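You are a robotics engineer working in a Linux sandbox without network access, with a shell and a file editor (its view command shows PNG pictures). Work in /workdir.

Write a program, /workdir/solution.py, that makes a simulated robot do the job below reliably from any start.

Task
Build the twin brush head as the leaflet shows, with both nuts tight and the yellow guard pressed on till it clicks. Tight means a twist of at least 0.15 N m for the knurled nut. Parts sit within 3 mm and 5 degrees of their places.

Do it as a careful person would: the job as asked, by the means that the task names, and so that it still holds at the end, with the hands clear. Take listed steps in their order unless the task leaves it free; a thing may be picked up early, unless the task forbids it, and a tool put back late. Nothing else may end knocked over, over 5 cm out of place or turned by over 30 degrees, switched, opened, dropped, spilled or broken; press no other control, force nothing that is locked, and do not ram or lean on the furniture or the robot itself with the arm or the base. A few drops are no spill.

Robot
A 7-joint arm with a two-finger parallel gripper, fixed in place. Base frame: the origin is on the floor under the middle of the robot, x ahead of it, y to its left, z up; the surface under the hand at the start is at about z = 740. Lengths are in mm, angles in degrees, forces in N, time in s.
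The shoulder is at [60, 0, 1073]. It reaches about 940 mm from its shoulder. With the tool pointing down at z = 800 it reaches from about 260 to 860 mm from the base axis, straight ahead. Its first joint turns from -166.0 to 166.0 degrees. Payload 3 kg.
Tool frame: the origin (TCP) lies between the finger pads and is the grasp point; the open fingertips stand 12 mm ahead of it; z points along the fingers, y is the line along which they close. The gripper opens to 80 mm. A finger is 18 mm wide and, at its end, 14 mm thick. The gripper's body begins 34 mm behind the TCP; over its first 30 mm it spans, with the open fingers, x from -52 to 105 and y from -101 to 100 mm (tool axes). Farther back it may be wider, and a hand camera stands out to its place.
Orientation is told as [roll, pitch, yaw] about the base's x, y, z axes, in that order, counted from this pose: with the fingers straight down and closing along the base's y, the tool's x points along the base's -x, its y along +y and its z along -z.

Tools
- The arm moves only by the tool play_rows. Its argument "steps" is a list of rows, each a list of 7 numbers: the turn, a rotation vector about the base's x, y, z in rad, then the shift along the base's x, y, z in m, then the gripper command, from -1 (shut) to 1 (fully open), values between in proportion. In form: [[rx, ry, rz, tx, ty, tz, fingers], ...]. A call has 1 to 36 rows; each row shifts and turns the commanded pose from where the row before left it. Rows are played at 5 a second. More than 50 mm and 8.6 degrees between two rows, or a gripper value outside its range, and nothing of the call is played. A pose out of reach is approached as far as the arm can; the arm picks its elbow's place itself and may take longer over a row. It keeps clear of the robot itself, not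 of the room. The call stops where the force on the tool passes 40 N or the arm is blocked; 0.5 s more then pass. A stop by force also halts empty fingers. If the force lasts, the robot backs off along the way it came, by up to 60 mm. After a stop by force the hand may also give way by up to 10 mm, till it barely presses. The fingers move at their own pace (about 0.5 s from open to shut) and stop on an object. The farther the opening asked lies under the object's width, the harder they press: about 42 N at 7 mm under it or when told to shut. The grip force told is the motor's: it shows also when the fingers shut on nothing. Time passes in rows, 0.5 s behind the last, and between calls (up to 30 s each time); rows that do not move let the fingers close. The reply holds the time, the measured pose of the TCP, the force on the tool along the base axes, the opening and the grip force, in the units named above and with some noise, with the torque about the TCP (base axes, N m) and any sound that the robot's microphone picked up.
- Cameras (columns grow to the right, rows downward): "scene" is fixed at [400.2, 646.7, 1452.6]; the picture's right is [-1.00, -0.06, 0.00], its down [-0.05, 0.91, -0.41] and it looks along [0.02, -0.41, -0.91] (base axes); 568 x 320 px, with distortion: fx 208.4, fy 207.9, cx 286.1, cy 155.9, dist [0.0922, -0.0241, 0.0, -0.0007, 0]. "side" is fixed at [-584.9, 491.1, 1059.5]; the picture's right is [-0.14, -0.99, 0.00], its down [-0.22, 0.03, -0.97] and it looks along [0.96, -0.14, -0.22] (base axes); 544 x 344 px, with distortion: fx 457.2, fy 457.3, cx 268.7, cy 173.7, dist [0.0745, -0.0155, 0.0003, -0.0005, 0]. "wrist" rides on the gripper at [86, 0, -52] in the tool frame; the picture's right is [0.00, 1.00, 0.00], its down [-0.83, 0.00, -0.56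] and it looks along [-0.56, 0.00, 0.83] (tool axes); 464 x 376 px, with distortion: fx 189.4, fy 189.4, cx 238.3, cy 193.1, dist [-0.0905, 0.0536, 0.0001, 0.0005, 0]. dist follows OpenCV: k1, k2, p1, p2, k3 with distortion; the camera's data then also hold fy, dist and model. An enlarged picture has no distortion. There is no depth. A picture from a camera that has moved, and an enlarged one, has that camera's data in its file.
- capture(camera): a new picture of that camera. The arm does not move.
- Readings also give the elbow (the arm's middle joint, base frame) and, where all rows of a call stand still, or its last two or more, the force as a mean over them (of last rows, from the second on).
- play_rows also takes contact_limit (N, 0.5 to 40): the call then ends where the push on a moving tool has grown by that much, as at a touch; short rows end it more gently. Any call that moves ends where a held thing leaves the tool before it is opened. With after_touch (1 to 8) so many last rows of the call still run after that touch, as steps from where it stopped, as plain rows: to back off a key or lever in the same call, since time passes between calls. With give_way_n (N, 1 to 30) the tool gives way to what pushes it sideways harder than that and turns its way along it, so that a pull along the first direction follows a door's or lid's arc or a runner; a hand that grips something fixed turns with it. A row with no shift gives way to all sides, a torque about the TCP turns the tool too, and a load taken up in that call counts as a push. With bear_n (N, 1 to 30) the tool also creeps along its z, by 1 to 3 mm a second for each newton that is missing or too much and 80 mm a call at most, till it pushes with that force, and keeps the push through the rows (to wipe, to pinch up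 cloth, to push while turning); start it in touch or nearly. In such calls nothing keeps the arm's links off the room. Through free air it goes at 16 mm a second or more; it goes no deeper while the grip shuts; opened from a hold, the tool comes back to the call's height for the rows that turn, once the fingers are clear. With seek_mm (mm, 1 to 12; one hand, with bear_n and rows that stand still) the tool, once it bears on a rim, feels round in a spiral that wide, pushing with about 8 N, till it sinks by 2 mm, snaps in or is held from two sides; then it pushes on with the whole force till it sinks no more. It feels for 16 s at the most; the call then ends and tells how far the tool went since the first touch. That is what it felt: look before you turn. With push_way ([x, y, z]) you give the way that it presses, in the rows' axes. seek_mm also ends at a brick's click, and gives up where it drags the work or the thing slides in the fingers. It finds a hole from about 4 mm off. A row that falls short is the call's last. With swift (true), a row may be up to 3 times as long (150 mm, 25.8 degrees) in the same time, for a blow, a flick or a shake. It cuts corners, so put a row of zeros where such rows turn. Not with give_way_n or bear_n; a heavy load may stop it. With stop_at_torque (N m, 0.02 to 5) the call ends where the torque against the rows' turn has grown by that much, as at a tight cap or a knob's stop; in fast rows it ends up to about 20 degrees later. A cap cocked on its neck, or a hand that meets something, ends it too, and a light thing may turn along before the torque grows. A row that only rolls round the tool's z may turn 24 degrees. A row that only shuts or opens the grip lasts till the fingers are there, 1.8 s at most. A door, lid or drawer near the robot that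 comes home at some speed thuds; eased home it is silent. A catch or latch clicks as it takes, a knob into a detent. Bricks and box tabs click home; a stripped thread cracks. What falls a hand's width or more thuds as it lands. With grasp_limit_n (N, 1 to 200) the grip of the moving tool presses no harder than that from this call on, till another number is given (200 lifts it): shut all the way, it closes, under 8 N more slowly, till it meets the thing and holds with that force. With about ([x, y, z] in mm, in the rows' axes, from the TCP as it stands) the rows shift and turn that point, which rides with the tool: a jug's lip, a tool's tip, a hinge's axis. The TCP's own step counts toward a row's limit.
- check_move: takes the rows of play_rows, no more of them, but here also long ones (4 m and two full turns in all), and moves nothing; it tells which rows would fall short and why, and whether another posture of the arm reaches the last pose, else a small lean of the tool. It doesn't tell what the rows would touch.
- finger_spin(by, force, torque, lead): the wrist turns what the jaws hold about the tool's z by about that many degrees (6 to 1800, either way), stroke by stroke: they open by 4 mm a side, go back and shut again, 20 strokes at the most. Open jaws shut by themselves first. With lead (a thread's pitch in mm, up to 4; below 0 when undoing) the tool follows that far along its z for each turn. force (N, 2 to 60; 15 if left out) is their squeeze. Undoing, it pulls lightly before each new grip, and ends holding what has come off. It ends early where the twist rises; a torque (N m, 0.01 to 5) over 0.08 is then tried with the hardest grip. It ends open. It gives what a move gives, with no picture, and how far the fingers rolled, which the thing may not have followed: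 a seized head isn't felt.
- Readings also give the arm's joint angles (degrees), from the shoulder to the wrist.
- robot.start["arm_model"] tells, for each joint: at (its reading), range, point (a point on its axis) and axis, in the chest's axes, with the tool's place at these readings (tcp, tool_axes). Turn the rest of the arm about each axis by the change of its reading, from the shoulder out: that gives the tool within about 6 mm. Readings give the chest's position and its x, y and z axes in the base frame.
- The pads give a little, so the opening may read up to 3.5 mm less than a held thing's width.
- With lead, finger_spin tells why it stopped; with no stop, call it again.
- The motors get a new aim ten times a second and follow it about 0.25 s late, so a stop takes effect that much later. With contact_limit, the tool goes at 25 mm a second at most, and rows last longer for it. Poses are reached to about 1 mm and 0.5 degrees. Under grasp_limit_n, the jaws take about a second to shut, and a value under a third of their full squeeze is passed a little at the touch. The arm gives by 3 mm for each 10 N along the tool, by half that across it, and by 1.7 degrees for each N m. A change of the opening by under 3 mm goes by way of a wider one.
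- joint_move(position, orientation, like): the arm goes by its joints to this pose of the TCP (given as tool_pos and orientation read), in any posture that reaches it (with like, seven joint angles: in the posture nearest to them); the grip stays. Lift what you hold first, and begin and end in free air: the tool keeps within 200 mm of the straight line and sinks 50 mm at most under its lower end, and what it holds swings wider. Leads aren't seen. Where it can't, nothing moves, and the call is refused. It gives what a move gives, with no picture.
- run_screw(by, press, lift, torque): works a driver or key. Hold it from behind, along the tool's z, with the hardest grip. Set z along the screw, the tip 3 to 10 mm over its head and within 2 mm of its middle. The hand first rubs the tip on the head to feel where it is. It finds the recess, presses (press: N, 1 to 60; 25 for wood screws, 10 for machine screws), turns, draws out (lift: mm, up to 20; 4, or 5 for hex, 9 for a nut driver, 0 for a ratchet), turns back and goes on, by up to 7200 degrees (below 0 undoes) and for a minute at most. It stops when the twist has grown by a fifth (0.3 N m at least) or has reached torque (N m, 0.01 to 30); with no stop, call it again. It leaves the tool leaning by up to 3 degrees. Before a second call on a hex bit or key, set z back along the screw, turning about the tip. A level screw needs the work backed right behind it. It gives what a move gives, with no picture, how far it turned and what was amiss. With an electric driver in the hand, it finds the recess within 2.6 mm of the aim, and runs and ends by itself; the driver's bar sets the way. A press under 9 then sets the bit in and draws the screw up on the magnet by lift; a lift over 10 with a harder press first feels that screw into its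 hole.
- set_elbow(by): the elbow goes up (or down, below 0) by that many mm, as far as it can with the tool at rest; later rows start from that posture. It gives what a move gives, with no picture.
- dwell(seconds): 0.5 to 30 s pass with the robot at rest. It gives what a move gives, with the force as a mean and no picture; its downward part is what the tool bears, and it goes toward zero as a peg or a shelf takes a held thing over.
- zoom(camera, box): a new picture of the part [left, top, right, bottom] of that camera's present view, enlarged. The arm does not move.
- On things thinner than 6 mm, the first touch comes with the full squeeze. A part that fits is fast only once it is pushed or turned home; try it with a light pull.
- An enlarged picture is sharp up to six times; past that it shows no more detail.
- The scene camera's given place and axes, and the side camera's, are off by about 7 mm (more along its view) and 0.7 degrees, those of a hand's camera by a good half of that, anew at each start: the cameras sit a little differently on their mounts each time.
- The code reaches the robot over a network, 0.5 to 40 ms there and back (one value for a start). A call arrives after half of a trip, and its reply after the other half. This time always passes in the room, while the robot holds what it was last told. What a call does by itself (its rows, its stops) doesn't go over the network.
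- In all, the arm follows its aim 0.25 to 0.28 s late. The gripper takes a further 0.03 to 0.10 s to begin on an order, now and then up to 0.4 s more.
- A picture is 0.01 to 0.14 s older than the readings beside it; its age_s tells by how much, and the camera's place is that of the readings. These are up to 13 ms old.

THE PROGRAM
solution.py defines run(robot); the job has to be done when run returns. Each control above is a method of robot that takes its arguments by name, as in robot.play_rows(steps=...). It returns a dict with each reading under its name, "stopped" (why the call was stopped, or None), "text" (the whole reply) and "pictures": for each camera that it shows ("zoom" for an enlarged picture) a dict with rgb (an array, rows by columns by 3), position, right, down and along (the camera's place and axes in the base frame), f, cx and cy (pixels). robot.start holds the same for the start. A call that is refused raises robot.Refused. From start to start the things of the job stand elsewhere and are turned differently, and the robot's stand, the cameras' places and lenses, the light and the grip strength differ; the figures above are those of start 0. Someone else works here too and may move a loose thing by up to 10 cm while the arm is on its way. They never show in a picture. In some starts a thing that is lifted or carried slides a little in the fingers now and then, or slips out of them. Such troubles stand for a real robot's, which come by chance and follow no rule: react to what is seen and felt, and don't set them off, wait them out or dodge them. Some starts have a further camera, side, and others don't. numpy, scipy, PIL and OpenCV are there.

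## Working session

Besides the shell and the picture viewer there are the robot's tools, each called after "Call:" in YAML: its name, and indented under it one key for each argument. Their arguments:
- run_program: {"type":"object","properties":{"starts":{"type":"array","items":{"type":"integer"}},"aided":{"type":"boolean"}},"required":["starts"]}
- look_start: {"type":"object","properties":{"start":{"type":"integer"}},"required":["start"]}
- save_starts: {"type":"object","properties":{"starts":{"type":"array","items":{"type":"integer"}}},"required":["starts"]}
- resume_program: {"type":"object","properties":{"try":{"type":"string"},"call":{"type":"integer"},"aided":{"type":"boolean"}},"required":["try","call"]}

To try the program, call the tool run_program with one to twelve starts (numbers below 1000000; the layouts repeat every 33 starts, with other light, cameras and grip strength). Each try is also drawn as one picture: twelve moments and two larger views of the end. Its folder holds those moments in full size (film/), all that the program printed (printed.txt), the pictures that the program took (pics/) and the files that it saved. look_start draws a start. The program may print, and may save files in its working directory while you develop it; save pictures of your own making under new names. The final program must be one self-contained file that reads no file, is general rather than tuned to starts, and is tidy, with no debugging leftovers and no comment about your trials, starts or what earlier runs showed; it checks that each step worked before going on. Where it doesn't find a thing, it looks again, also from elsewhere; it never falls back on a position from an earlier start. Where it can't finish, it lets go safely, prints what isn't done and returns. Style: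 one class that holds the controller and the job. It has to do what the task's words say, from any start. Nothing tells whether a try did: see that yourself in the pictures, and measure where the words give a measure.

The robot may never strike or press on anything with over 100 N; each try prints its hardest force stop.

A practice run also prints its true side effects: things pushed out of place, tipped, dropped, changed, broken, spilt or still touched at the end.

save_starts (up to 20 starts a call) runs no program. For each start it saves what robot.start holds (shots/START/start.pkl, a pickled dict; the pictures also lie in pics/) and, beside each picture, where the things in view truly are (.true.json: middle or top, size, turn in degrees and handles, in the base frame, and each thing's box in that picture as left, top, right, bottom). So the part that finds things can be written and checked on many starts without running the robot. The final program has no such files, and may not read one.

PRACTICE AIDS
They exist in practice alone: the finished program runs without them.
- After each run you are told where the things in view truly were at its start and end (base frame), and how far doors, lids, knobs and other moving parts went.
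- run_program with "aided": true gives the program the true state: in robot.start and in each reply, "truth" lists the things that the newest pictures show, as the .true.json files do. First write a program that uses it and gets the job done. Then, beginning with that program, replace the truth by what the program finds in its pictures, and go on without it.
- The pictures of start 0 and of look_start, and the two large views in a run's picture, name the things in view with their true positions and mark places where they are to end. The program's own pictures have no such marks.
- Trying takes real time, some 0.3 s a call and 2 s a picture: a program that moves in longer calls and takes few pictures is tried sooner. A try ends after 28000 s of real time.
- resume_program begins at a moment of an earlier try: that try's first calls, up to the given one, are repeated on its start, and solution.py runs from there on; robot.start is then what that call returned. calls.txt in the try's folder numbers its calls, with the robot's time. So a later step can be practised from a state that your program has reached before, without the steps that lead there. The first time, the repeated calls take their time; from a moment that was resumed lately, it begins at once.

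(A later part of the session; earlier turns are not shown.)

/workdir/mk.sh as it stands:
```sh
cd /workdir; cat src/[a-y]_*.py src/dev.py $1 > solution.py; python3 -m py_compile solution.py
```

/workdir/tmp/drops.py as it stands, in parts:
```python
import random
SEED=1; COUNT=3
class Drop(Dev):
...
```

```bash
cd /workdir && cat src/f_solid.py src/g_stray.py src/h_pick.py
```

```text
    # ------------------------------------------------------------------ what is in the way

    @staticmethod
    def filled(low, high, spacing=5.0):
        """Points that fill a box."""
        steps = [np.linspace(a, b, int(np.ceil((b - a) / spacing)) + 1) for a, b in zip(low, high)]
        return np.stack(np.meshgrid(*steps), -1).reshape(-1, 3)

    def drum(self, radius, bottom, top, centre=(0.0, 0.0)):
        """Points that fill an upright cylinder."""
        return np.vstack([self.ring(r, z, centre, int(1.4 * r) + 3) for r in np.arange(radius, 0, -5.0)
                          for z in np.linspace(bottom, top, int((top - bottom) / 5) + 2)])

    def body(self, kind):
        """Points that fill a part, from its foot."""
        if kind != "guard":
            return self.drum(PARTS[kind].width / 2, 0, PARTS[kind].height)
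        x, y = FLANGE_HALF
        return np.vstack([self.filled((-PLATE_HALF, PLATE_Y, 0), (PLATE_HALF, PLATE_Y, PLATE_Z)),
                          self.filled((-x, -y, 0), (x, y, FLANGE_Z))]
                         + [self.filled((end, WING_Y, 0), (end, PLATE_Y, PLATE_Z)) for end in (-PLATE_HALF, PLATE_HALF)])

    def solids(self):
        """Points that fill the housing, what is fitted to it, the leaflet and the parts of the stock."""
        kit = ([self.filled(*block) for block in BLOCKS]
               + [self.drum(7, DECK_Z, HEX_Z, xy) for xy in SPINDLES] + [self.drum(4, HEX_Z, STUD_Z, xy) for xy in SPINDLES]
               + [self.drum(4, DECK_Z, ROLLER_PIN_Z, xy) for xy in ROLLER_PINS]
               + [self.drum(4, DECK_Z, GUARD_PIN_Z, xy) for xy in GUARD_PINS]
               + [self.body(place.kind) + [*place.xy, place.seat] for place in self.fitted])
        return np.vstack([self.placed(self.kit, np.vstack(kit)), self.leaflet]
                         + [self.placed(part.pose, self.body(part.kind)) for part in self.stock])

    def arm_for(self, point, axes):
        """The middles of the balls that stand for wrist and forearm at a pose of the tool; None if it is out of reach."""
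        ahead, hub = axes[:, 2], point - WRIST_BACK * axes[:, 2]
        left = side = self.heading(self.bearing(hub) + 90)
        for _ in range(3):
            wrist = hub - WRIST_ASIDE * np.cross(ahead, side)
            span, line = np.linalg.norm(wrist - SHOULDER), self.unit(wrist - SHOULDER)
            bend = np.arccos(min((span ** 2 + FOREARM ** 2 - UPPER_ARM ** 2) / (2 * span * FOREARM), 1)) + np.radians(FOREARM_KINK)
            forearm = np.cos(bend) * line + np.sin(bend) * self.unit(line * line[2] - [0, 0, 1])
            normal = np.cross(forearm, ahead)
            side = self.unit(normal * np.sign(normal @ left) + 0.15 * (left - (left @ ahead) * ahead))
        fold = np.degrees(np.arctan2(normal @ side, forearm @ ahead))
        turn = self.nearest_yaw(np.degrees(np.arctan2(-axes[:, 0] @ side, -axes[:, 0] @ np.cross(ahead, side))), 50)
        if (WRIST_NEAR < span < WRIST_FAR + 6 and -22 < fold < 135 and side @ left > 0.35
                and YAW_RANGE[0] - 3 <= turn <= YAW_RANGE[1] + 3):
            return wrist - ARM[:, :1] * forearm + ARM[:, 1:2] * side
        return None

    @staticmethod
    def hand(opening):
        return np.vstack([FINGER + np.array([0, 0, 1, 1, 0]) * opening / 2, HAND])

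    def hand_below(self, axes, opening):
        """How far the lowest point of the hand lies under the TCP."""
        (x, y, z), boxes = -axes[2], self.hand(opening)
        return np.max(np.maximum(boxes[:, 0] * x, boxes[:, 1] * x) + boxes[:, 3] * abs(y) + boxes[:, 4] * z)

    def clearance(self, points, point, axes, opening, arm=None):
        """The least distance from some points to the hand at a pose. That to the arm, known less well, counts a third."""
        x, y, z = ((points - point) @ axes).T[..., None]
        low, high, inner, outer, front = self.hand(opening).T
        gaps = np.maximum([np.maximum(low - x, x - high), np.maximum(inner - np.abs(y), np.abs(y) - outer), z - front], 0)
        least = np.sqrt(np.sum(gaps ** 2, 0).min(initial=1e4))
        return least if arm is None else ((cdist(points, arm) - ARM[:, 2]) / 3).min(initial=least)

    @staticmethod
    def around(points, centre, distance=330.0):
        return points[np.linalg.norm(points[:, :2] - centre[:2], axis=1) < distance]

    # ------------------------------------------------------------------ parts that lie anyhow

    def paint(self, view, kind):
        """Where a view may show a part of a kind, from whichever side."""
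        red, yellow = self.red(view), self.yellow(view)
        if kind in ("guard", "brass wheel", "red wheel"):
            return red if kind == "red wheel" else yellow
        deck = self.green(view) * self.ramp(view.light, -1.3, -1.0)
        plain = np.maximum(1 - np.max([self.bare(view), deck, red, yellow], 0), self.grey(view) * (1 - deck))
        dark, light = {"steel wheel": (-9, -8), "collar": (0.15, -0.25), "nut": (-1.2, -0.7), "roller": (-0.6, -0.3)}[kind]
        return plain * self.ramp(view.light, dark, light)

    def rims(self, kind):
        """Points, tangents and the two surface normals along the edges of a round part that is seen from +x."""
        profile = np.array(PARTS[kind].profile) - [0, PARTS[kind].height / 2]
        spokes, up = self.ring(1, count=16), np.array([0.0, 0.0, 1.0])
        slopes = self.unit(np.diff(profile, axis=0))
        normals = [rise * spokes - run * up for run, rise in slopes[[0, *range(len(slopes)), -1]]]
        rims = [(r * spokes + z * up, np.cross(up, spokes), np.stack(normals[k:k + 2], 1))
                for k, (r, z) in enumerate(profile)]
        for (r, low), (other, high) in zip(profile, profile[1:]):
            if r == other:
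                line = self.filled((0, r, low + 1), (0, r, high - 1), 3)
                count = 2 * len(line)
                rims.append((np.vstack([line, line * [1, -1, 1]]), np.tile(up, (count, 1)), np.tile([1.0, 0, 0], (count, 2, 1))))
        if kind == "nut":
            front = self.heading(np.linspace(-40, 40, 7))
            rims += [(12 * front + z * up, np.tile(up, (7, 1)), np.stack([front, front], 1)) for z in (-2, 3, 8)]
        return [np.concatenate(column) for column in zip(*rims)]

    def guard_rims(self):
        """Points and tangents along the edges of the guard, from its middle."""
        x, y = FLANGE_HALF
        paths = [[(side * PLATE_HALF, *yz) for yz in ((PLATE_Y, 0), (WING_Y, 0), (WING_Y, PLATE_Z), (PLATE_Y, PLATE_Z), (PLATE_Y, 0))]
                 for side in (-1, 1)]
        paths += [[(-PLATE_HALF, PLATE_Y, z), (PLATE_HALF, PLATE_Y, z)] for z in (0, PLATE_Z)]
        paths += [[(-x, -y, z), (-x, y, z), (x, y, z), (x, -y, z)] for z in (0, FLANGE_Z)]
        lines = [np.linspace(a, b, int(np.linalg.norm(np.subtract(a, b)) / 12) + 3)[1:-1] for path in paths for a, b in zip(path, path[1:])]
        tangents = [np.tile(self.unit(line[-1] - line[0]), (len(line), 1)) for line in lines]
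        return np.vstack(lines) - self.middle_of("guard"), np.vstack(tangents)

    def judge(self, view, kind, blur):
        """A function that tells how well poses (middles, axes) of a part agree with a view blurred by some mm."""
        blur *= view.focal[0] / (view.place[2] - self.bench_z)
        paint = cv2.GaussianBlur(self.paint(view, kind).astype(np.float32), (0, 0), blur)
        slopes = np.gradient(cv2.GaussianBlur(np.log(view.rgb + 8), (0, 0), blur) * blur, axis=(1, 0))

        def spread(middles, axes, points):
            return middles[:, None] + points @ axes.transpose(0, 2, 1)

        def painted(*pose):
            return np.nan_to_num(self.sample(view, paint, spread(*pose))).mean(1)

        def outlined(middles, axes, points, tangents):
            edge = spread(middles, axes, points)
            along = self.unit(self.project(view, spread(middles, axes, points + tangents / 2)) - self.project(view, edge))
            right, down = (np.nan_to_num(self.sample(view, slope, edge)) for slope in slopes)
            crossing = (np.linalg.norm(right * along[..., 1:] - down * along[..., :1], axis=2)
                        - np.linalg.norm(right * along[..., :1] + down * along[..., 1:], axis=2))
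            return np.tanh(np.maximum(crossing, 0) / 0.07)

        if kind == "guard":
            walls, rims = 0.95 * (self.guard_points() - self.middle_of(kind)), self.guard_rims()
            return lambda *pose: 0.5 * painted(*pose, walls) + 0.6 * outlined(*pose, *rims).mean(1)
        radius, half = PARTS[kind].width / 2, PARTS[kind].height / 2
        inside = np.vstack([self.ring(r, z, count=10) for r in (0.6 * radius, radius - 2) for z in (2 - half, 0, half - 2)])
        outside = np.vstack([self.ring(radius + 2, count=20)] + [self.filled((0, y, -half), (0, y, half))
                                                                 for y in (-radius - 2, radius + 2)])
        outside[:20, 2] = -(half + 2) * np.sign(outside[:20, 0])
        face = np.vstack([self.ring(share * radius, half, count=10) for share in (0.55, 0.75)])
        points, tangents, normals = self.rims(kind)

        def agreement(middles, axes):
            up, ray = axes[..., 2], self.unit(view.place - middles)
            side = self.unit(np.cross(up, ray))
            axes = np.stack([np.cross(side, up), side, up], 2)
            sight = np.einsum("nij,ni->nj", axes, ray)
            shown = np.einsum("mkj,nj->nmk", normals, sight).max(2) > 0.1
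            edges = np.sum(outlined(middles, axes, points, tangents) * shown, 1) / shown.sum(1)
            facing = axes * np.stack([np.ones(len(up)), np.ones(len(up)), np.sign(sight[:, 2])], 1)[:, None]
            mirrored = self.ramp(np.abs(up[:, 2]), 0.7, 0.9) * (kind == "nut")   # the side of a standing nut shows the bench
            filled = (1 - mirrored) * painted(middles, axes, inside) + mirrored * 0.9 * painted(middles, facing, face)
            return 0.6 * filled - 0.4 * painted(middles, facing, outside) + 0.6 * edges

        return agreement

    @staticmethod
    def middle_of(kind):
        return np.array([0, PLATE_Y, PLATE_Z / 2] if kind == "guard" else [0, 0, PARTS[kind].height / 2])

    def fit_stray(self, views, kind, voxels, taken):
        """The pose at which a part of a kind agrees best with the views, among voxels and clear of what is 'taken'."""
        size = 40 if kind == "guard" else PARTS[kind].width / 2
        half = PARTS[kind].height / 2
        probes = (0.9 * (self.guard_points() - self.middle_of(kind)) if kind == "guard"
                  else np.vstack([self.ring(size - 3.5, z, count=10) for z in (3.5 - half, half - 3.5)]))
        judges = {blur: [self.judge(view, kind, blur * (1 + (kind == "guard"))) for view in views] for blur in (2.5, 1.0, 0.4)}

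        def best_of(middles, axes, blur, count):
            points = middles[:, None] + probes @ axes.transpose(0, 2, 1)
            clash = np.isfinite(taken.query(points, distance_upper_bound=3)[0])
            lowest, slant = points[..., 2].min(1) - self.bench_z - 3.5, axes[:, 2, 2] ** 2
            resting = np.exp(-np.minimum(lowest ** 2, (lowest - DECK_Z) ** 2) / 6 - 50 * slant * (1 - slant))
            scores = (np.mean([judge(middles, axes) for judge in judges[blur]], 0)
                      - clash.mean(1) + np.minimum(lowest + 1, 0) / 20 + 0.06 * resting)
            order = np.argsort(-scores)[:count]
            return middles[order], axes[order], scores[order]

        def refine(middles, axes, stages):
            for blur, step in stages:
                picks = np.arange(240) % len(middles)
                jitter = step * self.chance.normal(size=(2, 240, 3)) * (np.arange(240) >= len(middles))[:, None]
                middles, axes, scores = best_of(middles[picks] + 0.6 * jitter[0],
                                                Rotation.from_rotvec(jitter[1] / size).as_matrix() @ axes[picks], blur, 20)
            return SimpleNamespace(kind=kind, middle=middles[0], axes=axes[0], score=scores[0])

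        shown = np.sort(self.seen(views, lambda view: self.paint(view, kind), voxels.reshape(len(voxels), -1, 3)).filled(0), 0)
        hull = gaussian_filter(shown[:2].mean(0).reshape(voxels.shape[:3]), size / 12)
        odds = hull.ravel().astype(float) ** 4 * np.isinf(taken.query(voxels.reshape(-1, 3), distance_upper_bound=7)[0])
        if odds.max() < 0.2 ** 4:
            return SimpleNamespace(kind=kind, score=0.0)
        middles = self.chance.choice(voxels.reshape(-1, 3), 1200, p=odds / odds.sum())
        turns = Rotation.random(1200, random_state=self.chance).as_matrix()
        middles[:4] = self.placed(self.kit, [[*xy, z + half] for xy in SPINDLES for z in (HEX_Z, STUD_Z - 4)])
        turns[:200] = np.eye(3)
        fine = [(1.0, step) for step in (2, 1.5, 1)] + [(0.4, step) for step in (1, 0.7, 0.5, 0.3)]
        coarse = [(2.5, size * share) for share in (0.35, 0.3, 0.25, 0.2, 0.15, 0.1)]
        first = refine(*best_of(middles, turns, 2.5, 60)[:2], coarse + fine)
        fits = [first]
        if kind == "guard":
            for resting in ((0, 0), (180, 0), (90, 0), (-102, 0), (0, 90), (0, -90)):
                turns = Rotation.from_euler("xyz", [(*resting, yaw) for yaw in np.arange(0, 360, 0.3)], degrees=True).as_matrix()
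                middles[:, 2] = self.bench_z + 3 - (probes @ turns[0, 2]).min()
                fits.append(refine(*best_of(middles, turns, 2.5, 30)[:2], coarse + fine))
            best = max(fits, key=lambda fit: fit.score)
            fits += [refine(best.middle[None], (best.axes @ self.turn("y", angle))[None], coarse + fine) for angle in (90, 180, 270)]
        elif kind in ("nut", "collar") and first.score > 0.4:
            middles = first.middle + self.chance.normal(size=(1200, 3))
            for chosen in (np.abs(turns[:, 2, 2]) < 0.4, np.abs(turns[:, 2, 2]) > 0.7):
                fits.append(refine(*best_of(middles[chosen], turns[chosen], 1.0, 30)[:2], fine))
                if kind == "nut":
                    fits.append(refine(fits[-1].middle[None], (fits[-1].axes @ self.turn("x", 180))[None], fine))
        return max(fits, key=lambda fit: fit.score)

    def examine(self, spot):
        """Looks at a spot from all round. Gives the missing part that lies there, with its middle and axes, or None."""
        kinds, housing = self.missing(), np.linalg.norm(spot[:2] - self.kit[:2]) < 1
        reach, height = (108, 160) if housing else (40, 160 if self.covered(spot, [], 25) else 60)
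        span = reach + (70 if "guard" in kinds else 10 if housing else 25)
        views, self.grip = [], 1.0
        for turn in (-80, 10, 100, 190):
            yaw = self.bearing(spot) + turn
            point = spot - 40 * self.heading(yaw)
            point = SHOULDER + np.clip(self.radius(point), 330, 770) * self.heading(self.bearing(point))
            if (spot - point) @ self.heading(yaw) > -25:
                self.travel([*point[:2], self.bench_z + 215], yaw, over=self.bench_z + CARRY_Z + 10, rest=3)
                views.append(self.look(np.vstack([self.ring(span, self.bench_z + 15, spot[:2]),
                                                  self.ring(span / 2, self.bench_z + height, spot[:2])])))
        voxels = np.stack([self.grid(spot, reach, 4, z) for z in range(4, height, 4)])
        taken = cKDTree(self.solids())
        stray = max((self.fit_stray(views, kind, voxels, taken) for kind in kinds), key=lambda fit: fit.score)
        if stray.score < (0.7 if stray.kind == "guard" else 0.75):
            return None
        if stray.kind not in ("nut", "guard") and stray.axes[2, 2] < 0:
            stray.axes = stray.axes @ self.turn("x", 180)
        return stray

    # ------------------------------------------------------------------ picking up

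    def set_opening(self, opening):
        self.grip = float(np.clip(opening / 40 - 1, -1, 1))
        self.play([[0, 0, 0, 0, 0, 0, self.grip]] * 2)

    def gripping(self):
        return max(self.held.width - 6, 0.8) < self.reading["finger_gap"] < self.held.width + 2.5

    def inspect(self, part):
        """Hovers over a part of the stock and corrects its pose. Gives a wide view, or None if the part is gone."""
        bearing = self.bearing(part.pose)
        spot = SHOULDER + np.clip(self.radius(part.pose) + 20, 340, 760) * self.heading(bearing)
        self.travel([*spot[:2], self.bench_z + CARRY_Z + 35], bearing, over=self.bench_z + CARRY_Z + 10, rest=3)
        view = self.enlarged()
        if part.kind == "guard":
            part.pose, score = self.guard_pose([view], part.pose, 14)
            return view if score > 0.8 else None
        points = self.grid(part.pose, 50, CELL, 0)
        score = self.likeness(view, part.kind, points) * (np.linalg.norm(points[..., :2] - part.pose[:2], axis=2) < 10)
        if score.max() < 0.1:
            return None
        part.pose[:2] = points[np.unravel_index(score.argmax(), score.shape)][:2]
        return view

    def grasp_point(self, part, along):
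        return self.placed(part.pose, [along, PLATE_Y * (part.kind == "guard"), PARTS[part.kind].hold])

    def yaw_allowed(self, yaw, point):
        return YAW_RANGE[0] <= self.nearest_yaw(yaw - self.bearing(point), 50) <= YAW_RANGE[1]

    def plan_grasp(self, part, view):
        """The yaw of the upright hand, and the place along the guard, that keep it clearest; None if there is no room."""
        opening, bearing = PARTS[part.kind].width + 16, self.bearing(part.pose)
        solids, litter = self.around(self.solids(), part.pose, 200), self.around(self.litter, part.pose, 200)
        above = self.grid(part.pose, 140, 3, 50)
        yellow = above[self.sample(view, self.deep_yellow(view), above) > 0.5]
        pads = np.array([[x, side * (opening / 2 + y), 10] for x in range(-12, 13, 4) for y in range(-2, 19, 4) for side in (-1, 1)])
        bare, plans = self.bare(view), []
        if part.kind == "guard":
            options = [(self.nearest_yaw(part.pose[2] + half, bearing + 50), GUARD_GRIP_X, half == 0) for half in (0, 180)]
        else:
            options = [(bearing + turn, 0.0, abs(turn - 45) / 1000) for turn in np.arange(YAW_RANGE[0], YAW_RANGE[1] + 1, 5)]
        for yaw, along, cost in options:
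            point = self.grasp_point(part, along)
            axes = self.leaning(point, yaw)
            gap = self.clearance(solids, point, axes, opening)
            if gap > 3 and self.yaw_allowed(yaw, point) and abs(self.lean_needed(point)) <= 6:
                cost += 2 * self.ramp(gap, 20, 0) ** 2 + self.ramp(self.clearance(litter, point, axes, opening), 10, 0)
                if part.kind != "guard":
                    cost += (5 * np.nan_to_num(1 - self.sample(view, bare, (point + pads @ axes.T)[None])).mean()
                             + 0.3 * self.ramp(self.clearance(yellow, point, axes, opening), 10, 0) + (axes[2, 1] / 0.15) ** 2)
                plans.append((cost, yaw, along))
        return min(plans)[1:] if plans else None

    def grasp(self, part, yaw, along):
        """Takes a part that stands on the bench; False, with the hand back up, if that fails."""
        size, point = PARTS[part.kind], self.grasp_point(part, along)
        self.grip = (size.width + 16) / 40 - 1
        self.travel([*point[:2], self.bench_z + CARRY_Z + 15], yaw)
        upright = self.turn("z", part.pose[2] if part.kind == "guard" else yaw)
        face = (self.follow([(point + [0, 0, 55], self.leaning(point, yaw))], step=25, rest=3)
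                and self.measure(part.kind, self.placed(part.pose, [0, 0, size.height]), upright, 5))
        if face:
            part.pose = np.array([*face.middle[:2], self.yaw_of(face.axes)])
            if part.kind == "guard":
                yaw = self.nearest_yaw(part.pose[2], yaw, 180)
            point = self.grasp_point(part, along)
            axes = self.leaning(point, yaw)
            point[2] += 2 * abs(axes[2, 0]) + (size.width / 2 + 15) * abs(axes[2, 1])
        if not (face and self.follow([(point + [0, 0, 30], axes)], step=10)
                and self.follow([(point, axes)], step=4, rest=1, contact_limit=8)):
            self.awkward.append(part.pose[:2].copy())
            self.rise()
            return False
        self.set_opening(0)
        spin = self.nearest_yaw(part.pose[2] - yaw, 0)
        offset = (face.middle - self.pos) @ self.axes
        offset[1] = -PLATE_Y * np.cos(np.radians(spin)) * (part.kind == "guard")
        self.held = SimpleNamespace(kind=part.kind, width=size.width, depth=size.hold + 3, offset=offset, spin=spin,
                                    axes=self.attitude(0, np.degrees(np.arcsin(self.axes[2, 0]))).T)
        if self.gripping():
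            self.rise()
        if not self.gripping():
            self.let_go()
        return self.held is not None

    def take(self, kind):
        """One try at lifting a part of a kind from the stock."""
        part = min((part for part in self.stock if part.kind == kind), default=None,
                   key=lambda part: np.linalg.norm(part.pose[:2] - self.kit[:2]))
        if part is None:
            return False
        self.stock = [other for other in self.stock if other is not part]
        view = self.inspect(part)
        if view is None:
            return False
        plan = self.plan_grasp(part, view)
        if plan is None:
            self.relocate(part)
        return plan is not None and self.grasp(part, *plan)

    # ------------------------------------------------------------------ the part in the hand

    def face_in_hand(self):
        return self.pos + self.axes @ self.held.offset

    def foot_height(self):
        return self.face_in_hand()[2] - PARTS[self.held.kind].height - self.bench_z

    def tilt_in_hand(self):
        return np.degrees(np.arccos(min(-self.held.axes[2, 2], 1)))

    def check_hold(self):
        """Measures how the part sits in the hand; False if it is not seen there."""
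        held = self.held
        guess = self.axes @ held.axes @ self.turn("z", 180 * round(held.spin / 180))
        face = self.gripping() and self.measure(held.kind, self.face_in_hand(), guess, 8, (3, 1, 5))
        if face:
            turned = self.axes.T @ face.axes
            held.offset = (face.middle - self.pos) @ self.axes
            held.spin = np.degrees(np.arctan2(turned[1, 0], turned[1, 1]))
            held.axes = turned @ self.turn("z", -held.spin)
        return bool(face)

    def aim(self, foot, yaw):
        """The tool's pose, at a yaw, that stands the held part upright on a point."""
        axes = self.turn("z", yaw) @ self.held.axes.T
        return foot + [0, 0, PARTS[self.held.kind].height] - axes @ self.held.offset, axes

    def carry(self, point, yaw):
        """Brings the tool over a point, at the carrying height; False if the part is lost on the way."""
        height = self.bench_z + CARRY_Z + self.held.depth - 3
        self.travel([*point[:2], height], self.nearest_yaw(yaw, self.bearing(point) + 50), over=height - 3)
        return self.gripping()

    def let_go(self):
        self.set_opening(self.held.width + (5 if self.held.kind == "guard" else 8))
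        self.held = None
        self.rise(rest=3)
```

```bash
cd /workdir && cat src/i_rescue.py src/j_fit.py
```

```text
    # ------------------------------------------------------------------ standing a part on a free spot

    def standing_pitch(self, kind, up, middle):
        """The pitch of the hand that best stands up a part with that axis and middle (tool frame), and the tilt left."""
        options = []
        for end in (1,) if kind in ("nut", "guard") else (1, -1):
            height = np.clip(self.middle_of(kind)[2] - end * up @ middle, 15, 40)
            lowest, highest = -21 - (height - 6) / 2, 40 + (height - 6) * 0.85
            wanted = np.degrees(np.arctan2(end * up[0], -end * up[2])) if abs(up[1]) < 0.9 else 0.0
            pitch = np.clip(wanted, max(lowest, -30), min(highest, 65))
            options.append((np.degrees(np.arccos(np.clip(end * up @ self.attitude(0, pitch)[2], -1, 1))), pitch))
        tilt, pitch = min(options)
        return pitch, tilt

    def free_spots(self, kind):
        """Places within easy reach where a part can be set down and taken up again, the best first."""
        spots = self.room[:, :2]
        solids = self.solids()
        clear = np.minimum(self.room[:, 2], cKDTree(solids[:, :2]).query(spots)[0]) - self.extent(kind)
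        points = np.vstack([solids, self.litter])
        high = cKDTree(points[points[:, 2] > self.bench_z + 45, :2]).query(spots)[0]
        score = (3 * np.minimum(clear, 20) + np.minimum(clear, 60) + np.minimum(high, 170) / 2
                 - 3 * np.maximum(np.abs(np.linalg.norm(spots - SHOULDER[:2], axis=1) - 570) - 170, 0)
                 - np.linalg.norm(spots - self.pos[:2], axis=1) / 50)
        return [np.array([*spots[k], self.bench_z]) for k in np.argsort(-score)[:600:4] if clear[k] > 8]

    def plan_set_down(self):
        """The spot, and the tool's place, yaw and pitch, for setting the held part down; None if there is no room."""
        held = self.held
        turned = held.axes @ self.turn("z", held.spin)
        foot = held.offset - PARTS[held.kind].height * turned[:, 2]
        middle, body = foot + turned @ self.middle_of(held.kind), foot + self.body(held.kind) @ turned.T
        pitch, tilt = self.standing_pitch(held.kind, turned[:, 2], middle)
        tilted = self.attitude(0, pitch)
        height = max(-(body @ tilted[2]).min(), self.hand_below(tilted, held.width + 8) + 1.5)
        best_turn = (180 if tilt > 60 else -110) - self.yaw_of(tilted @ turned)
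        obstacles, plans = np.vstack([self.solids(), self.litter]), []
        for rank, spot in enumerate(self.free_spots(held.kind)):
            near = self.around(obstacles, spot)
            for turn in range(-90, 181, 30):
                yaw = self.bearing(spot) + turn
                axes = self.attitude(yaw, pitch)
                point = spot + [*-(axes @ middle)[:2], height]
                arm = self.arm_for(point, axes)
                if arm is None or self.arm_for(point + [0, 0, CARRY_Z], axes) is None or np.min(arm[:, 2] - ARM[:, 2]) < self.bench_z + 20:
                    continue
                gap = self.clearance(near, point, axes, held.width + 8, arm)
                facing = abs(self.nearest_yaw(turn - best_turn, 0)) / 45 if held.kind == "guard" else 0
                if gap > 4:
                    plans.append((rank / 30 + self.ramp(gap, 20, 4) + facing + abs(pitch * turn) / 4000, spot, point, yaw))
            if len(plans) > 25:
                break
        return (*min(plans, key=lambda plan: plan[0])[1:], pitch) if plans else None

    def set_down(self):
        """Sets the held part on a free spot, as upright as the hand can. Gives the spot, or None if the part is lost."""
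        for _ in range(3):
            plan = self.plan_set_down()
            if plan is None:
                raise RuntimeError("there is no free spot on the bench")
            spot, point, yaw, pitch = plan
            axes = self.attitude(yaw, pitch)
            if self.carry(point, yaw) and self.follow([(self.pos, axes), (point + [0, 0, 45], axes)], step=25):
                if self.follow([(point + [0, 0, 8], axes)], step=4, contact_limit=6):
                    self.follow([(point - [0, 0, 1], axes)], step=1.5, rest=1, contact_limit=4)
                    self.let_go()
                    return spot
            if not self.gripping():
                self.let_go()
                return None
            self.room = self.room[np.linalg.norm(self.room[:, :2] - spot[:2], axis=1) > 60]
            self.rise()
        raise RuntimeError("the part in the hand could not be set down")

    def grips(self, stray):
        """Ways to hold a part that lies anyhow: the point between the pads, the closing line, the width and a cost."""
        size, up = PARTS[stray.kind], stray.axes[:, 2]
        if stray.kind == "guard":
            spots = ([((x, PLATE_Y, PLATE_Z - 6), 1, abs(x) / 100) for x in (0, -25, 25, -42, 42)]
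                     + [((x, y, z), 0, 1 - z / 200) for x in (-PLATE_HALF, PLATE_HALF) for y in (WING_Y + 5, WING_Y + 11)
                        for z in (50, 75, PLATE_Z - 7, PLATE_Z - 2, PLATE_Z + 2)]
                     + [((0, FLANGE_HALF[1] - 3, FLANGE_Z / 2), 2, 2.5)])
            return [(stray.middle + stray.axes @ (spot - self.middle_of("guard")), side * stray.axes[:, axis],
                     FLANGE_Z if axis == 2 else size.width, cost + max(spot[2] - PLATE_Z + 6, 0) / 8)
                    for spot, axis, cost in spots for side in (1, -1)]
        level = self.unit(np.cross(up, [0.01, 0, 1]))
        lines = Rotation.from_rotvec(np.radians(np.arange(0, 360, 12))[:, None] * up).apply(level)
        rim = size.width / 2 - 11 if "wheel" in stray.kind else 0
        return ([(stray.middle + share * (size.height / 2 - 4) * up, line, size.width, 0.0) for line in lines for share in (-1, 0, 1)]
                + [(stray.middle + rim * np.array([0, 0, 1]), side * up, size.height, 1.0) for side in (1, -1)])

    def plan_rescue(self, stray):
        """The tool's pose and the width for taking up a part that lies anyhow; None if the hand has no room."""
        body = stray.middle + (self.body(stray.kind) - self.middle_of(stray.kind)) @ stray.axes.T
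        solids = self.around(np.vstack([self.solids(), body[:len(body) * (stray.kind == "guard")]]), stray.middle, 450)
        litter = self.around(self.litter, stray.middle)
        litter = litter[cKDTree(body[:, :2]).query(litter[:, :2])[0] > 12]
        options = []
        for centre, line, width, cost in self.grips(stray):
            if abs(line[2]) > 0.5:
                continue
            down = self.unit(line * line[2] - [0, 0, 1])
            for pitch in range(-30, 55, 6):
                axes = np.stack([np.cross(line, down), line, down], 1) @ self.turn("y", pitch)
                for back in (2, 7):
                    point = centre - back * axes[:, 2]
                    if point[2] - self.hand_below(axes, width + 10) > self.bench_z + 1:
                        _, tilt = self.standing_pitch(stray.kind, stray.axes[:, 2] @ axes, (stray.middle - point) @ axes)
                        tried = sum(np.linalg.norm(point - old[0]) < 10 and np.linalg.norm(axes - old[1]) < 0.3 for old in self.tried)
                        options.append((cost + np.interp(tilt, (0, 45, 95, 180), (0, 1.1, 1.3, 3.4)) + abs(pitch) / 60 + tried
                                        + 2 * abs(line[2]) + back / 30 + np.linalg.norm(centre - stray.middle) / 100,
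                                        point, axes, width))
        best = (np.inf, None)
        for cost, point, axes, width in sorted(options, key=lambda option: option[0]):
            if cost > best[0]:
                break
            arm = self.arm_for(point, axes)
            if arm is not None and self.arm_for(self.way_out(point, axes), axes) is not None:
                gap = self.clearance(solids, point, axes, width + 10, arm)
                if gap > 1:
                    cost += 1.5 * self.ramp(gap, 8, 0) + self.ramp(self.clearance(litter, point, axes, width + 10, arm), 6, 0)
                    best = min(best, (cost, (point, axes, width)), key=lambda plan: plan[0])
        return best[1]

    def way_out(self, point, axes):
        """The point at the carrying height from which the fingers aim at a point."""
        return point + axes[:, 2] * (self.bench_z + CARRY_Z + 25 - point[2]) / axes[2, 2]

    def rescue(self, stray, point, axes, width):
        """Takes up a part as planned and sets it on a free spot. Gives that spot, or None."""
        top = self.way_out(point, axes)
        self.tried.append((point, axes))
        self.grip = (width + 10) / 40 - 1
        yaw = np.degrees(np.arctan2(-axes[0, 1], axes[1, 1]))
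        self.travel(top, self.nearest_yaw(yaw, self.bearing(top) + 50), over=top[2] - 5)
        self.follow([(top, axes)], rest=2)
        if self.follow([(point - 15 * axes[:, 2], axes)], step=5, rest=2, contact_limit=10):
            self.follow([(point, axes)], step=2, rest=2, contact_limit=6)
        if np.linalg.norm(self.pos - point) < 6:
            self.set_opening(0)
            face = stray.middle + stray.axes @ ([0, 0, PARTS[stray.kind].height] - self.middle_of(stray.kind))
            self.held = SimpleNamespace(kind=stray.kind, width=width, depth=105 if stray.kind == "guard" else 55, spin=0.0,
                                        offset=(face - self.pos) @ self.axes, axes=self.axes.T @ stray.axes)
            if not self.gripping():
                self.set_opening(width + 10)
        self.follow([(top, axes)], step=20)
        if self.held and self.gripping():
            return self.set_down()
        self.held = None
        return None

    def set_right(self, stray):
        """Enters a part in the stock, first moving it and what blocks it, unless it stands ready. False if that fails."""
        for _ in range(5):
            if stray is None:
                break
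            foot = stray.middle - stray.axes @ self.middle_of(stray.kind)
            if stray.kind == "nut" and cdist([self.in_kit(foot)], np.c_[SPINDLES, [STACK_Z] * 2]).min() < 6:
                raise RuntimeError("a nut is stuck on its stud")
            ready = (stray.axes[2, 2] > 0.97 and abs(foot[2] - self.bench_z) < 3.5 and self.within_easy_reach(foot)
                     and all(np.linalg.norm(foot[:2] - xy) > 12 for xy in self.awkward))
            plan = None if ready else self.plan_rescue(stray)
            if ready or plan:
                self.litter = self.litter[np.linalg.norm((self.litter - stray.middle)[:, :2], axis=1) > self.extent(stray.kind) + 14]
            if ready:
                self.stock.append(SimpleNamespace(kind=stray.kind, pose=np.array([*foot[:2], self.yaw_of(stray.axes)])))
                return True
            if plan:
                spot = self.rescue(stray, *plan)
                stray = None if spot is None else self.examine(spot)
            elif not self.move_neighbour(stray.middle):
                break
        return False

    def move_neighbour(self, point):
        """Moves the part of the stock that is likeliest to be in the hand's way at a point."""
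        def distance(part):
            return np.linalg.norm(part.pose[:2] - point[:2]) - self.extent(part.kind) - 50 * (part.kind == "guard")

        part = min(self.stock, key=distance, default=None)
        if part is None or distance(part) > 60:
            return False
        self.room = self.room[np.linalg.norm(self.room[:, :2] - point[:2], axis=1) > 260]
        return self.relocate(part)

    def relocate(self, part):
        """Moves a standing part to a free spot."""
        self.stock = [other for other in self.stock if other is not part]
        self.awkward.append(part.pose[:2].copy())
        return self.set_right(SimpleNamespace(kind=part.kind, middle=self.placed(part.pose, self.middle_of(part.kind)),
                                              axes=self.turn("z", part.pose[2])))

    def take_stock(self):
        """Surveys the bench and searches it, until every part that is still needed stands ready."""
        for spot in self.survey()[:8]:
            while self.missing() and self.set_right(self.examine(spot)):
                if not self.covered(spot, [], 0):
                    break
        for part in self.stock:
            if any(part is other for other in self.stock) and not self.within_easy_reach(part.pose):
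                self.relocate(part)

    # ------------------------------------------------------------------ fitting

    def places(self):
        """The job in the leaflet's order.

        Each place has the part's yaw in the kit and these heights: the tip of the spindle or pin, the rim that the
        bore must pass, the part's foot when it is seated, and the lowest TCP at which the hand clears the rest.
        """
        def place(name, kind, xy, spin, tip, rim, seat, floor):
            return SimpleNamespace(name=name, kind=kind, xy=np.array(xy), spin=spin, tip=tip, rim=rim, seat=seat, floor=floor)

        sides = ("left", "right")
        return ([place(f"the {kind} of layer {level + 1} on the {side}", kind, xy, 180,
                       STUD_Z, HEX_Z, WASHER_Z + level * WHEEL.height, 109)
                 for level, pair in enumerate(LAYERS) for kind, xy, side in zip(pair, SPINDLES, sides)]
                + [place(f"the {side} nut", "nut", xy, 180, STUD_Z, STUD_Z, STACK_Z, 145) for xy, side in zip(SPINDLES, sides)]
                + [place(f"the {side} roller", "roller", xy, 90, ROLLER_PIN_Z, ROLLER_PIN_Z, DECK_Z, 103)
                   for xy, side in zip(ROLLER_PINS, sides)]
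                + [place("the guard", "guard", GUARD_PINS.mean(0), 0, GUARD_PIN_Z, GUARD_PIN_Z, DECK_Z, 128)])

    def fitting_yaw(self, place):
        return self.kit[2] + place.spin - self.held.spin

    def handy(self, place):
        """Whether the part is held so that it can be fitted."""
        aside = (self.held.axes @ self.turn("z", self.held.spin)).T @ -self.held.offset
        wanted = GUARD_GRIP_X if place.kind == "guard" else 0
        return (self.tilt_in_hand() < 7 and abs(aside[0] - wanted) < 6
                and self.yaw_allowed(self.fitting_yaw(place), self.kit))

    def over_place(self, place, height, nudge=(0, 0, 0)):
        """The tool's pose that holds the part's foot at a height over its place, nudged along tool x, y and in yaw."""
        yaw = self.fitting_yaw(place) + nudge[2]
        point, axes = self.aim(self.placed(self.kit, [*place.xy, height]) + self.attitude(yaw) @ [*nudge[:2], 0], yaw)
        point[2] = max(point[2], self.bench_z + place.floor)
        return point, axes

    def thread_on(self, place):
        """Lowers the held part past the rim of its spindle or pins, feeling for it if need be."""
        hexagon, limit = PARTS[place.kind].hexagon, 8 if place.kind == "nut" else 16
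        depth = {"nut": place.rim - 5, "guard": place.seat - 2}.get(place.kind, place.seat + 1)
        for x, y, turn in ((0, 0, 0), (0, 0, 0), (1.5, 0, 0), (-1.5, 0, 0), (0, 1.3, 6), (0, -1.3, -6),
                           (3, 0, 0), (-3, 0, 0), (0, 0, 15), (0, 0, -15), (0, 0, 30)):
            nudge = (x, y, turn * hexagon)
            self.follow([self.over_place(place, place.tip + 7, nudge)], step=30, rest=3)
            if not (self.check_hold() and self.handy(place)):
                return False
            self.follow([self.over_place(place, place.tip + 4, nudge)], rest=1)
            if self.follow([self.over_place(place, place.rim + 2, nudge)], step=3, rest=1, contact_limit=limit):
                self.follow([self.over_place(place, place.rim - 5, nudge)], step=1.3, contact_limit=limit)
            if not self.gripping():
                return False
            if self.foot_height() < place.rim - 2.4:
                if place.kind != "nut":
                    self.follow([self.over_place(place, depth)], step=1.5 if place.kind == "guard" else 5, contact_limit=limit)
                return True
            self.shift([0, 0, place.tip + 7 - self.foot_height()], step=10)
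        return False

    def seated(self, place, yaw):
        """Whether the camera, from over the place, sees the part's face where it belongs."""
        middle = self.placed(self.kit, [*place.xy, place.seat + PARTS[place.kind].height])
        point = np.array([*middle[:2], self.bench_z + CARRY_Z + 15])
        yaw = self.nearest_yaw(yaw, self.bearing(point) + 50)
        if np.linalg.norm(self.pos - point) > 15 or abs(yaw - self.yaw) > 5:
            self.travel(point, yaw, rest=3)
        face = self.measure(place.kind, middle, self.turn("z", self.kit[2]), 3, share=0.38)
        if not face or np.linalg.norm(face.middle - middle) > 2.2:
            return False
        if "wheel" in place.kind:
            bristles = np.stack([middle + self.ring(radius, -1) for radius in (15, 19, 23)])
            return np.nan_to_num(self.sample(face.view, self.paint(face.view, place.kind), bristles)).mean() > 0.65
        return np.mean(np.split(face.seen, 2)[0] if place.kind == "collar" else face.seen) > 0.5

    def tighten(self, place):
        """Runs the nut that the hand holds on its stud down until it is tight."""
        if np.linalg.norm(self.held.offset[:2]) > 1.2 or self.tilt_in_hand() > 1.5:
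            height = self.foot_height() + PARTS["nut"].hold
            self.set_opening(PARTS["nut"].width + 12)
            self.follow([(self.placed(self.kit, [*place.xy, height]), self.attitude(self.yaw))], step=2, rest=2)
        for _ in range(7):
            self.reading = self.robot.finger_spin(by=1800, force=15, torque=NUT_TORQUE, lead=THREAD_PITCH)
            self.yaw = self.nearest_yaw(self.reading["orientation"][2], self.bearing(self.pos) + 45)
            if self.reading["stopped"]:
                twist = re.search(r"([\d.]+) N m", self.reading["stopped"])
                if float(twist[1]) >= TIGHT if twist else "torque" in self.reading["stopped"]:
                    return True
                if not twist:
                    break
        return False

    def press_home(self):
        """Presses the guard down until it is heard to click."""
        for force in (15, 22, 30):
            self.play([[0, 0, 0, 0, 0, 0, self.grip]] * 6, bear_n=force)
            if "snap" in self.sounds or "click" in self.sounds:
                return True
        return False

    def put_on(self, place):
        """One try at taking a part and fitting it."""
        if not self.take(place.kind):
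            return False
        self.sounds, yaw = "", self.fitting_yaw(place)
        over = self.over_place(place, CARRY_Z)[0]
        if self.handy(place) and self.carry(over, yaw) and self.thread_on(place):
            fast = self.tighten(place) if place.kind == "nut" else self.press_home() if place.kind == "guard" else True
        elif self.gripping():
            self.rise()
            spot = self.set_down()
            if spot is not None:
                self.set_right(self.examine(spot))
            return False
        else:
            fast = place.kind not in ("nut", "guard")
        self.let_go()
        return fast and (self.seated(place, yaw) or self.seated(place, yaw + 60))

    def fit(self, place):
        for _ in range(6):
            if self.put_on(place):
                self.fitted.append(place)
                return
            if self.missing():
                self.take_stock()
        raise RuntimeError(f"{place.name} could not be fitted")

    def withdraw(self):
        """Leaves the hand empty and well above the work."""
        if self.held and self.gripping():
            self.rise()
            self.set_down()
        self.held = None
        self.rise(100)

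    def build(self):
        try:
            try:
                self.find_housing()
                self.calibrate()
                self.take_stock()
                for place in self.places():
                    self.fit(place)
            finally:
                self.withdraw()
        except (RuntimeError, self.robot.Refused) as error:
            print(f"Stopped: {error}. Not done: {', '.join(place.name for place in self.places()[len(self.fitted):])}.")
```

```bash
cd /workdir && cat src/dev.py; nproc; ls runs | tail -20
```

```text
import pickle, time, os
def fmt(x):
    if isinstance(x,np.ndarray): return str(np.round(x,1).tolist())
    if isinstance(x,float): return f'{x:.2f}'
    return str(x)
class Timed:
    def __init__(s,r): s._r=r; s.T={}
    def __getattr__(s,k):
        f=getattr(s._r,k)
        if k in('start','Refused'): return f
        def g(*a,**kw):
            t=time.time(); r=f(*a,**kw); e=s.T.setdefault(k,[0,0]); e[0]+=1; e[1]+=time.time()-t; return r
        return g
class Dev(BrushHeadBuilder):
    def __init__(s, robot):
        s.log=[]; s.tag=''; s.last_pic=None; s.lines=[]; s.events=[]; s.t0=time.time(); s.done=0
        super().__init__(Timed(robot))
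    def p(s,*a): s.lines.append(' '.join(map(str,a)))
    def ev(s,t): s.events.append(f'{t}@{s.reading["time"]:.0f}'); s.p('##',t)
    def view_of(s, picture, on_hand=True):
        s.last_pic=picture
        return super().view_of(picture,on_hand)
    def enlarged(s,*a,**k):
        v=super().enlarged(*a,**k)
        s.log.append(dict(pic=s.last_pic,tag=s.tag,reading={k:v for k,v in s.reading.items() if k not in('pictures','text','arm_model')},kit=s.kit,err=s.mount_error.copy(),cast=s.cast,bench_z=s.bench_z))
        return v
    def show(s,tag=''):
        l=s.reading
        s.p(tag,'t',l['time'],'kit',fmt(s.in_kit(s.pos)) if s.kit is not None else fmt(s.pos),'o',l['orientation'],'F',l['force'],'gap',l['finger_gap'],l['grip_force'],('STOP '+l['stopped'][:75].replace('stopped in row','r').replace('the force on the tool','F')[:60]) if l['stopped'] else '')
    def save(s):
        pickle.dump(s.log,open('log.pkl','wb'))
        s.p('real',round(time.time()-s.t0),{k:(v[0],round(v[1])) for k,v in s.robot.T.items()})
        open('dev.txt','w').write('\n'.join(s.lines)+'\n'); print('done',s.done,'real',round(time.time()-s.t0),' '.join(s.events)[:700])
    def play(s,rows,**o):
        r=super().play(rows,**o)
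        if not r: s.show('   stop')
        if not r and 'as much as' not in s.reading['stopped']: s.ev('STOP:'+s.reading['stopped'].split(':')[-1][:30])
        if 'heard' in s.reading: s.ev('heard:'+str(s.reading['heard']))
        return r
    def survey(s):
        tag=s.tag; s.tag='survey'; n=len(s.log); r=super().survey(); s.tag=tag
        if s.surveys>1: s.ev('survey')
        s.p(f'survey#{n}',' '.join(f'{p.kind[:2]}{getattr(p,"score",9):.2f}' for p in s.stock),'missing',s.missing(),'spots',[fmt(s.in_kit(x)[:2]) for x in r[:8]],len(r))
        s.log[-1]['state']=s.state()
        return r
    def state(s):
        import copy
        return copy.deepcopy({k:getattr(s,k) for k in('stock','fitted','clutter','litter','room','awkward','tried','leaflet','surveys','held')})
    def examine(s,spot):
        tag=s.tag; s.tag='examine'; n=len(s.log); st=s.state(); s.fits=[]; t=time.process_time(); r=super().examine(spot); s.tag=tag
        if len(s.log)>n: s.log[n].update(spot=spot,state=st,views=len(s.log)-n)
        s.p(f'examine#{n}',fmt(s.in_kit(spot)[:2]),'r',round(s.radius(spot)),s.fits,'cpu',round(time.process_time()-t,1),'->',None if r is None else (r.kind,fmt(s.in_kit(r.middle)),'up',np.round(r.axes[:,2]@s.turn('z',s.kit[2]),2).tolist()))
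        s.ev('ex:'+('-' if r is None else r.kind[:3]))
        return r
    def fit_stray(s,views,kind,voxels,taken):
        r=super().fit_stray(views,kind,voxels,taken); s.fits.append(f'{kind[:3]}{r.score:.2f}'); return r
    def plan_rescue(s,stray):
        r=super().plan_rescue(stray)
        s.p('  plan_rescue',stray.kind,None if r is None else (fmt(s.in_kit(r[0])),'dir',np.round(r[1][:,2]@s.turn('z',s.kit[2]),2).tolist(),'line',np.round(r[1][:,1]@s.turn('z',s.kit[2]),2).tolist(),r[2]))
        if r is None: s.ev('noplan')
        return r
    def rescue(s,stray,*plan):
        s.ev('rescue:'+stray.kind[:3]); r=super().rescue(stray,*plan); s.show('  rescued' if r is not None else '  RESCUE FAILED'); return r
    def plan_set_down(s):
        r=super().plan_set_down()
        s.p('  plan_set_down',None if r is None else (fmt(s.in_kit(r[0])[:2]),'r',round(s.radius(r[0])),'z',fmt(r[1][2]-s.bench_z),'turn',round(r[2]-s.bearing(r[0])),'pitch',round(r[3])),'gap',s.reading['finger_gap'])
        return r
    def fit_housing(s,views):
        q=super().fit_housing(views); s.p('cal',fmt(s.kit),fmt(s.bench_z),fmt(s.mount_error),fmt(q)); return q
    def fit_face(s,view,kind,middle,axes,reach,slack):
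        m,A,q=super().fit_face(view,kind,middle,axes,reach,slack)
        s.log[-1].update(fit=(kind,middle,axes,reach,slack),got=(m,A,q),held=s.held is not None)
        d=(m-middle)@axes; rot=Rotation.from_matrix(axes.T@A).as_euler('xyz',degrees=True)
        s.p(f'  fit#{len(s.log)-1}',kind,'hand' if s.held else 'seat' if reach==3 else 'bench',f'q{q[:48].mean():.2f}/{q[48:].mean():.2f}','d',fmt(d),'rot',fmt(rot),'gap',s.reading['finger_gap'])
        if s.held and (np.linalg.norm(d)>2.5 or np.hypot(*rot[:2])>2.5 or q.mean()<.5): s.ev(f'slid:{kind[:3]}')
        return m,A,q
    def inspect(s,part):
        r=super().inspect(part)
        if r is None: s.p('inspect miss',f'#{len(s.log)-1}',part.kind,fmt(part.pose)); s.ev('gone:'+part.kind[:3])
        return r
    def grasp(s,part,yaw,along):
        s.p('grasp',part.kind,fmt(part.pose),'r',round(s.radius(part.pose)),'turn',round(yaw-s.bearing(part.pose)),'along',along,'t',s.reading['time'])
        r=super().grasp(part,yaw,along)
        if not r: s.show('  GRASP FAILED'); s.ev('nograsp:'+part.kind[:3])
        return r
    def set_down(s):
        s.ev('setdown:'+s.held.kind[:3]); return super().set_down()
    def let_go(s):
        s.show('  release'); s.p('   foot',fmt(s.foot_height()),'elbow J3',s.reading['joint angles'][2]); super().let_go()
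    def fit(s,place):
        s.p('==',place.name); super().fit(place); s.done+=1
    def tighten(s,place):
        s.show('  tighten'); r=super().tighten(place); s.p('  ',r,s.reading.get('fingers rolled'),s.reading['joint angles'],s.reading['stopped']); return r
    def square_up(s,rest):
        j=s.reading['joint angles'][2]; super().square_up(rest); s.p('  squared',j,s.reading['joint angles'][2])
    def seated(s,*a):
        r=super().seated(*a)
        if not r: s.ev('unseated')
        return r
2
016_start6
016_start8
016_start9
017_start10
017_start11
017_start13
017_start14
017_start15
017_start2
017_start5
017_start7
018_start1
018_start10
018_start11
018_start2
018_start3
018_start5
018_start7
018_start8
019_start11
```

```bash
cd /workdir && cat > tmp/chk.py <<'EOF'
import ast,sys,builtins
src=open(sys.argv[1] if len(sys.argv)>1 else 'solution.py').read()
t=ast.parse(src)
for c in t.body:
    if isinstance(c,ast.ClassDef) and c.name=='BrushHeadBuilder':
        defs={f.name for f in c.body if isinstance(f,ast.FunctionDef)}
        stores={n.attr for n in ast.walk(c) if isinstance(n,ast.Attribute) and isinstance(n.value,ast.Name) and n.value.id=='self' and isinstance(n.ctx,ast.Store)}
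        loads={n.attr for n in ast.walk(c) if isinstance(n,ast.Attribute) and isinstance(n.value,ast.Name) and n.value.id=='self' and isinstance(n.ctx,ast.Load)}
        print('undefined',loads-defs-stores); print('unused',(defs|stores)-loads)
        cl=c
names={n.id for n in ast.walk(t) if isinstance(n,ast.Name) and isinstance(n.ctx,ast.Load)}
st={n.id for n in ast.walk(t) if isinstance(n,ast.Name) and isinstance(n.ctx,ast.Store)}|{a.arg for a in ast.walk(t) if isinstance(a,ast.arg)}|{f.name for f in ast.walk(t) if isinstance(f,(ast.FunctionDef,ast.ClassDef))}|{(a.asname or a.name) for n in ast.walk(t) if isinstance(n,(ast.Import,ast.ImportFrom)) for a in n.names}|{h.name for h in ast.walk(t) if isinstance(h,ast.ExceptHandler)}
print('undef names',names-st-set(dir(builtins))); print('unused globals',{n for n in st-names if n and n.isupper()})
EOF
sed -i 's/^SEED=1; COUNT=3/SEED=2; COUNT=2/' tmp/drops.py && sh mk.sh tmp/drops.py && python3 tmp/chk.py
```

```text
undefined set()
unused {'__init__', 'build'}
undef names set()
unused globals set()
```

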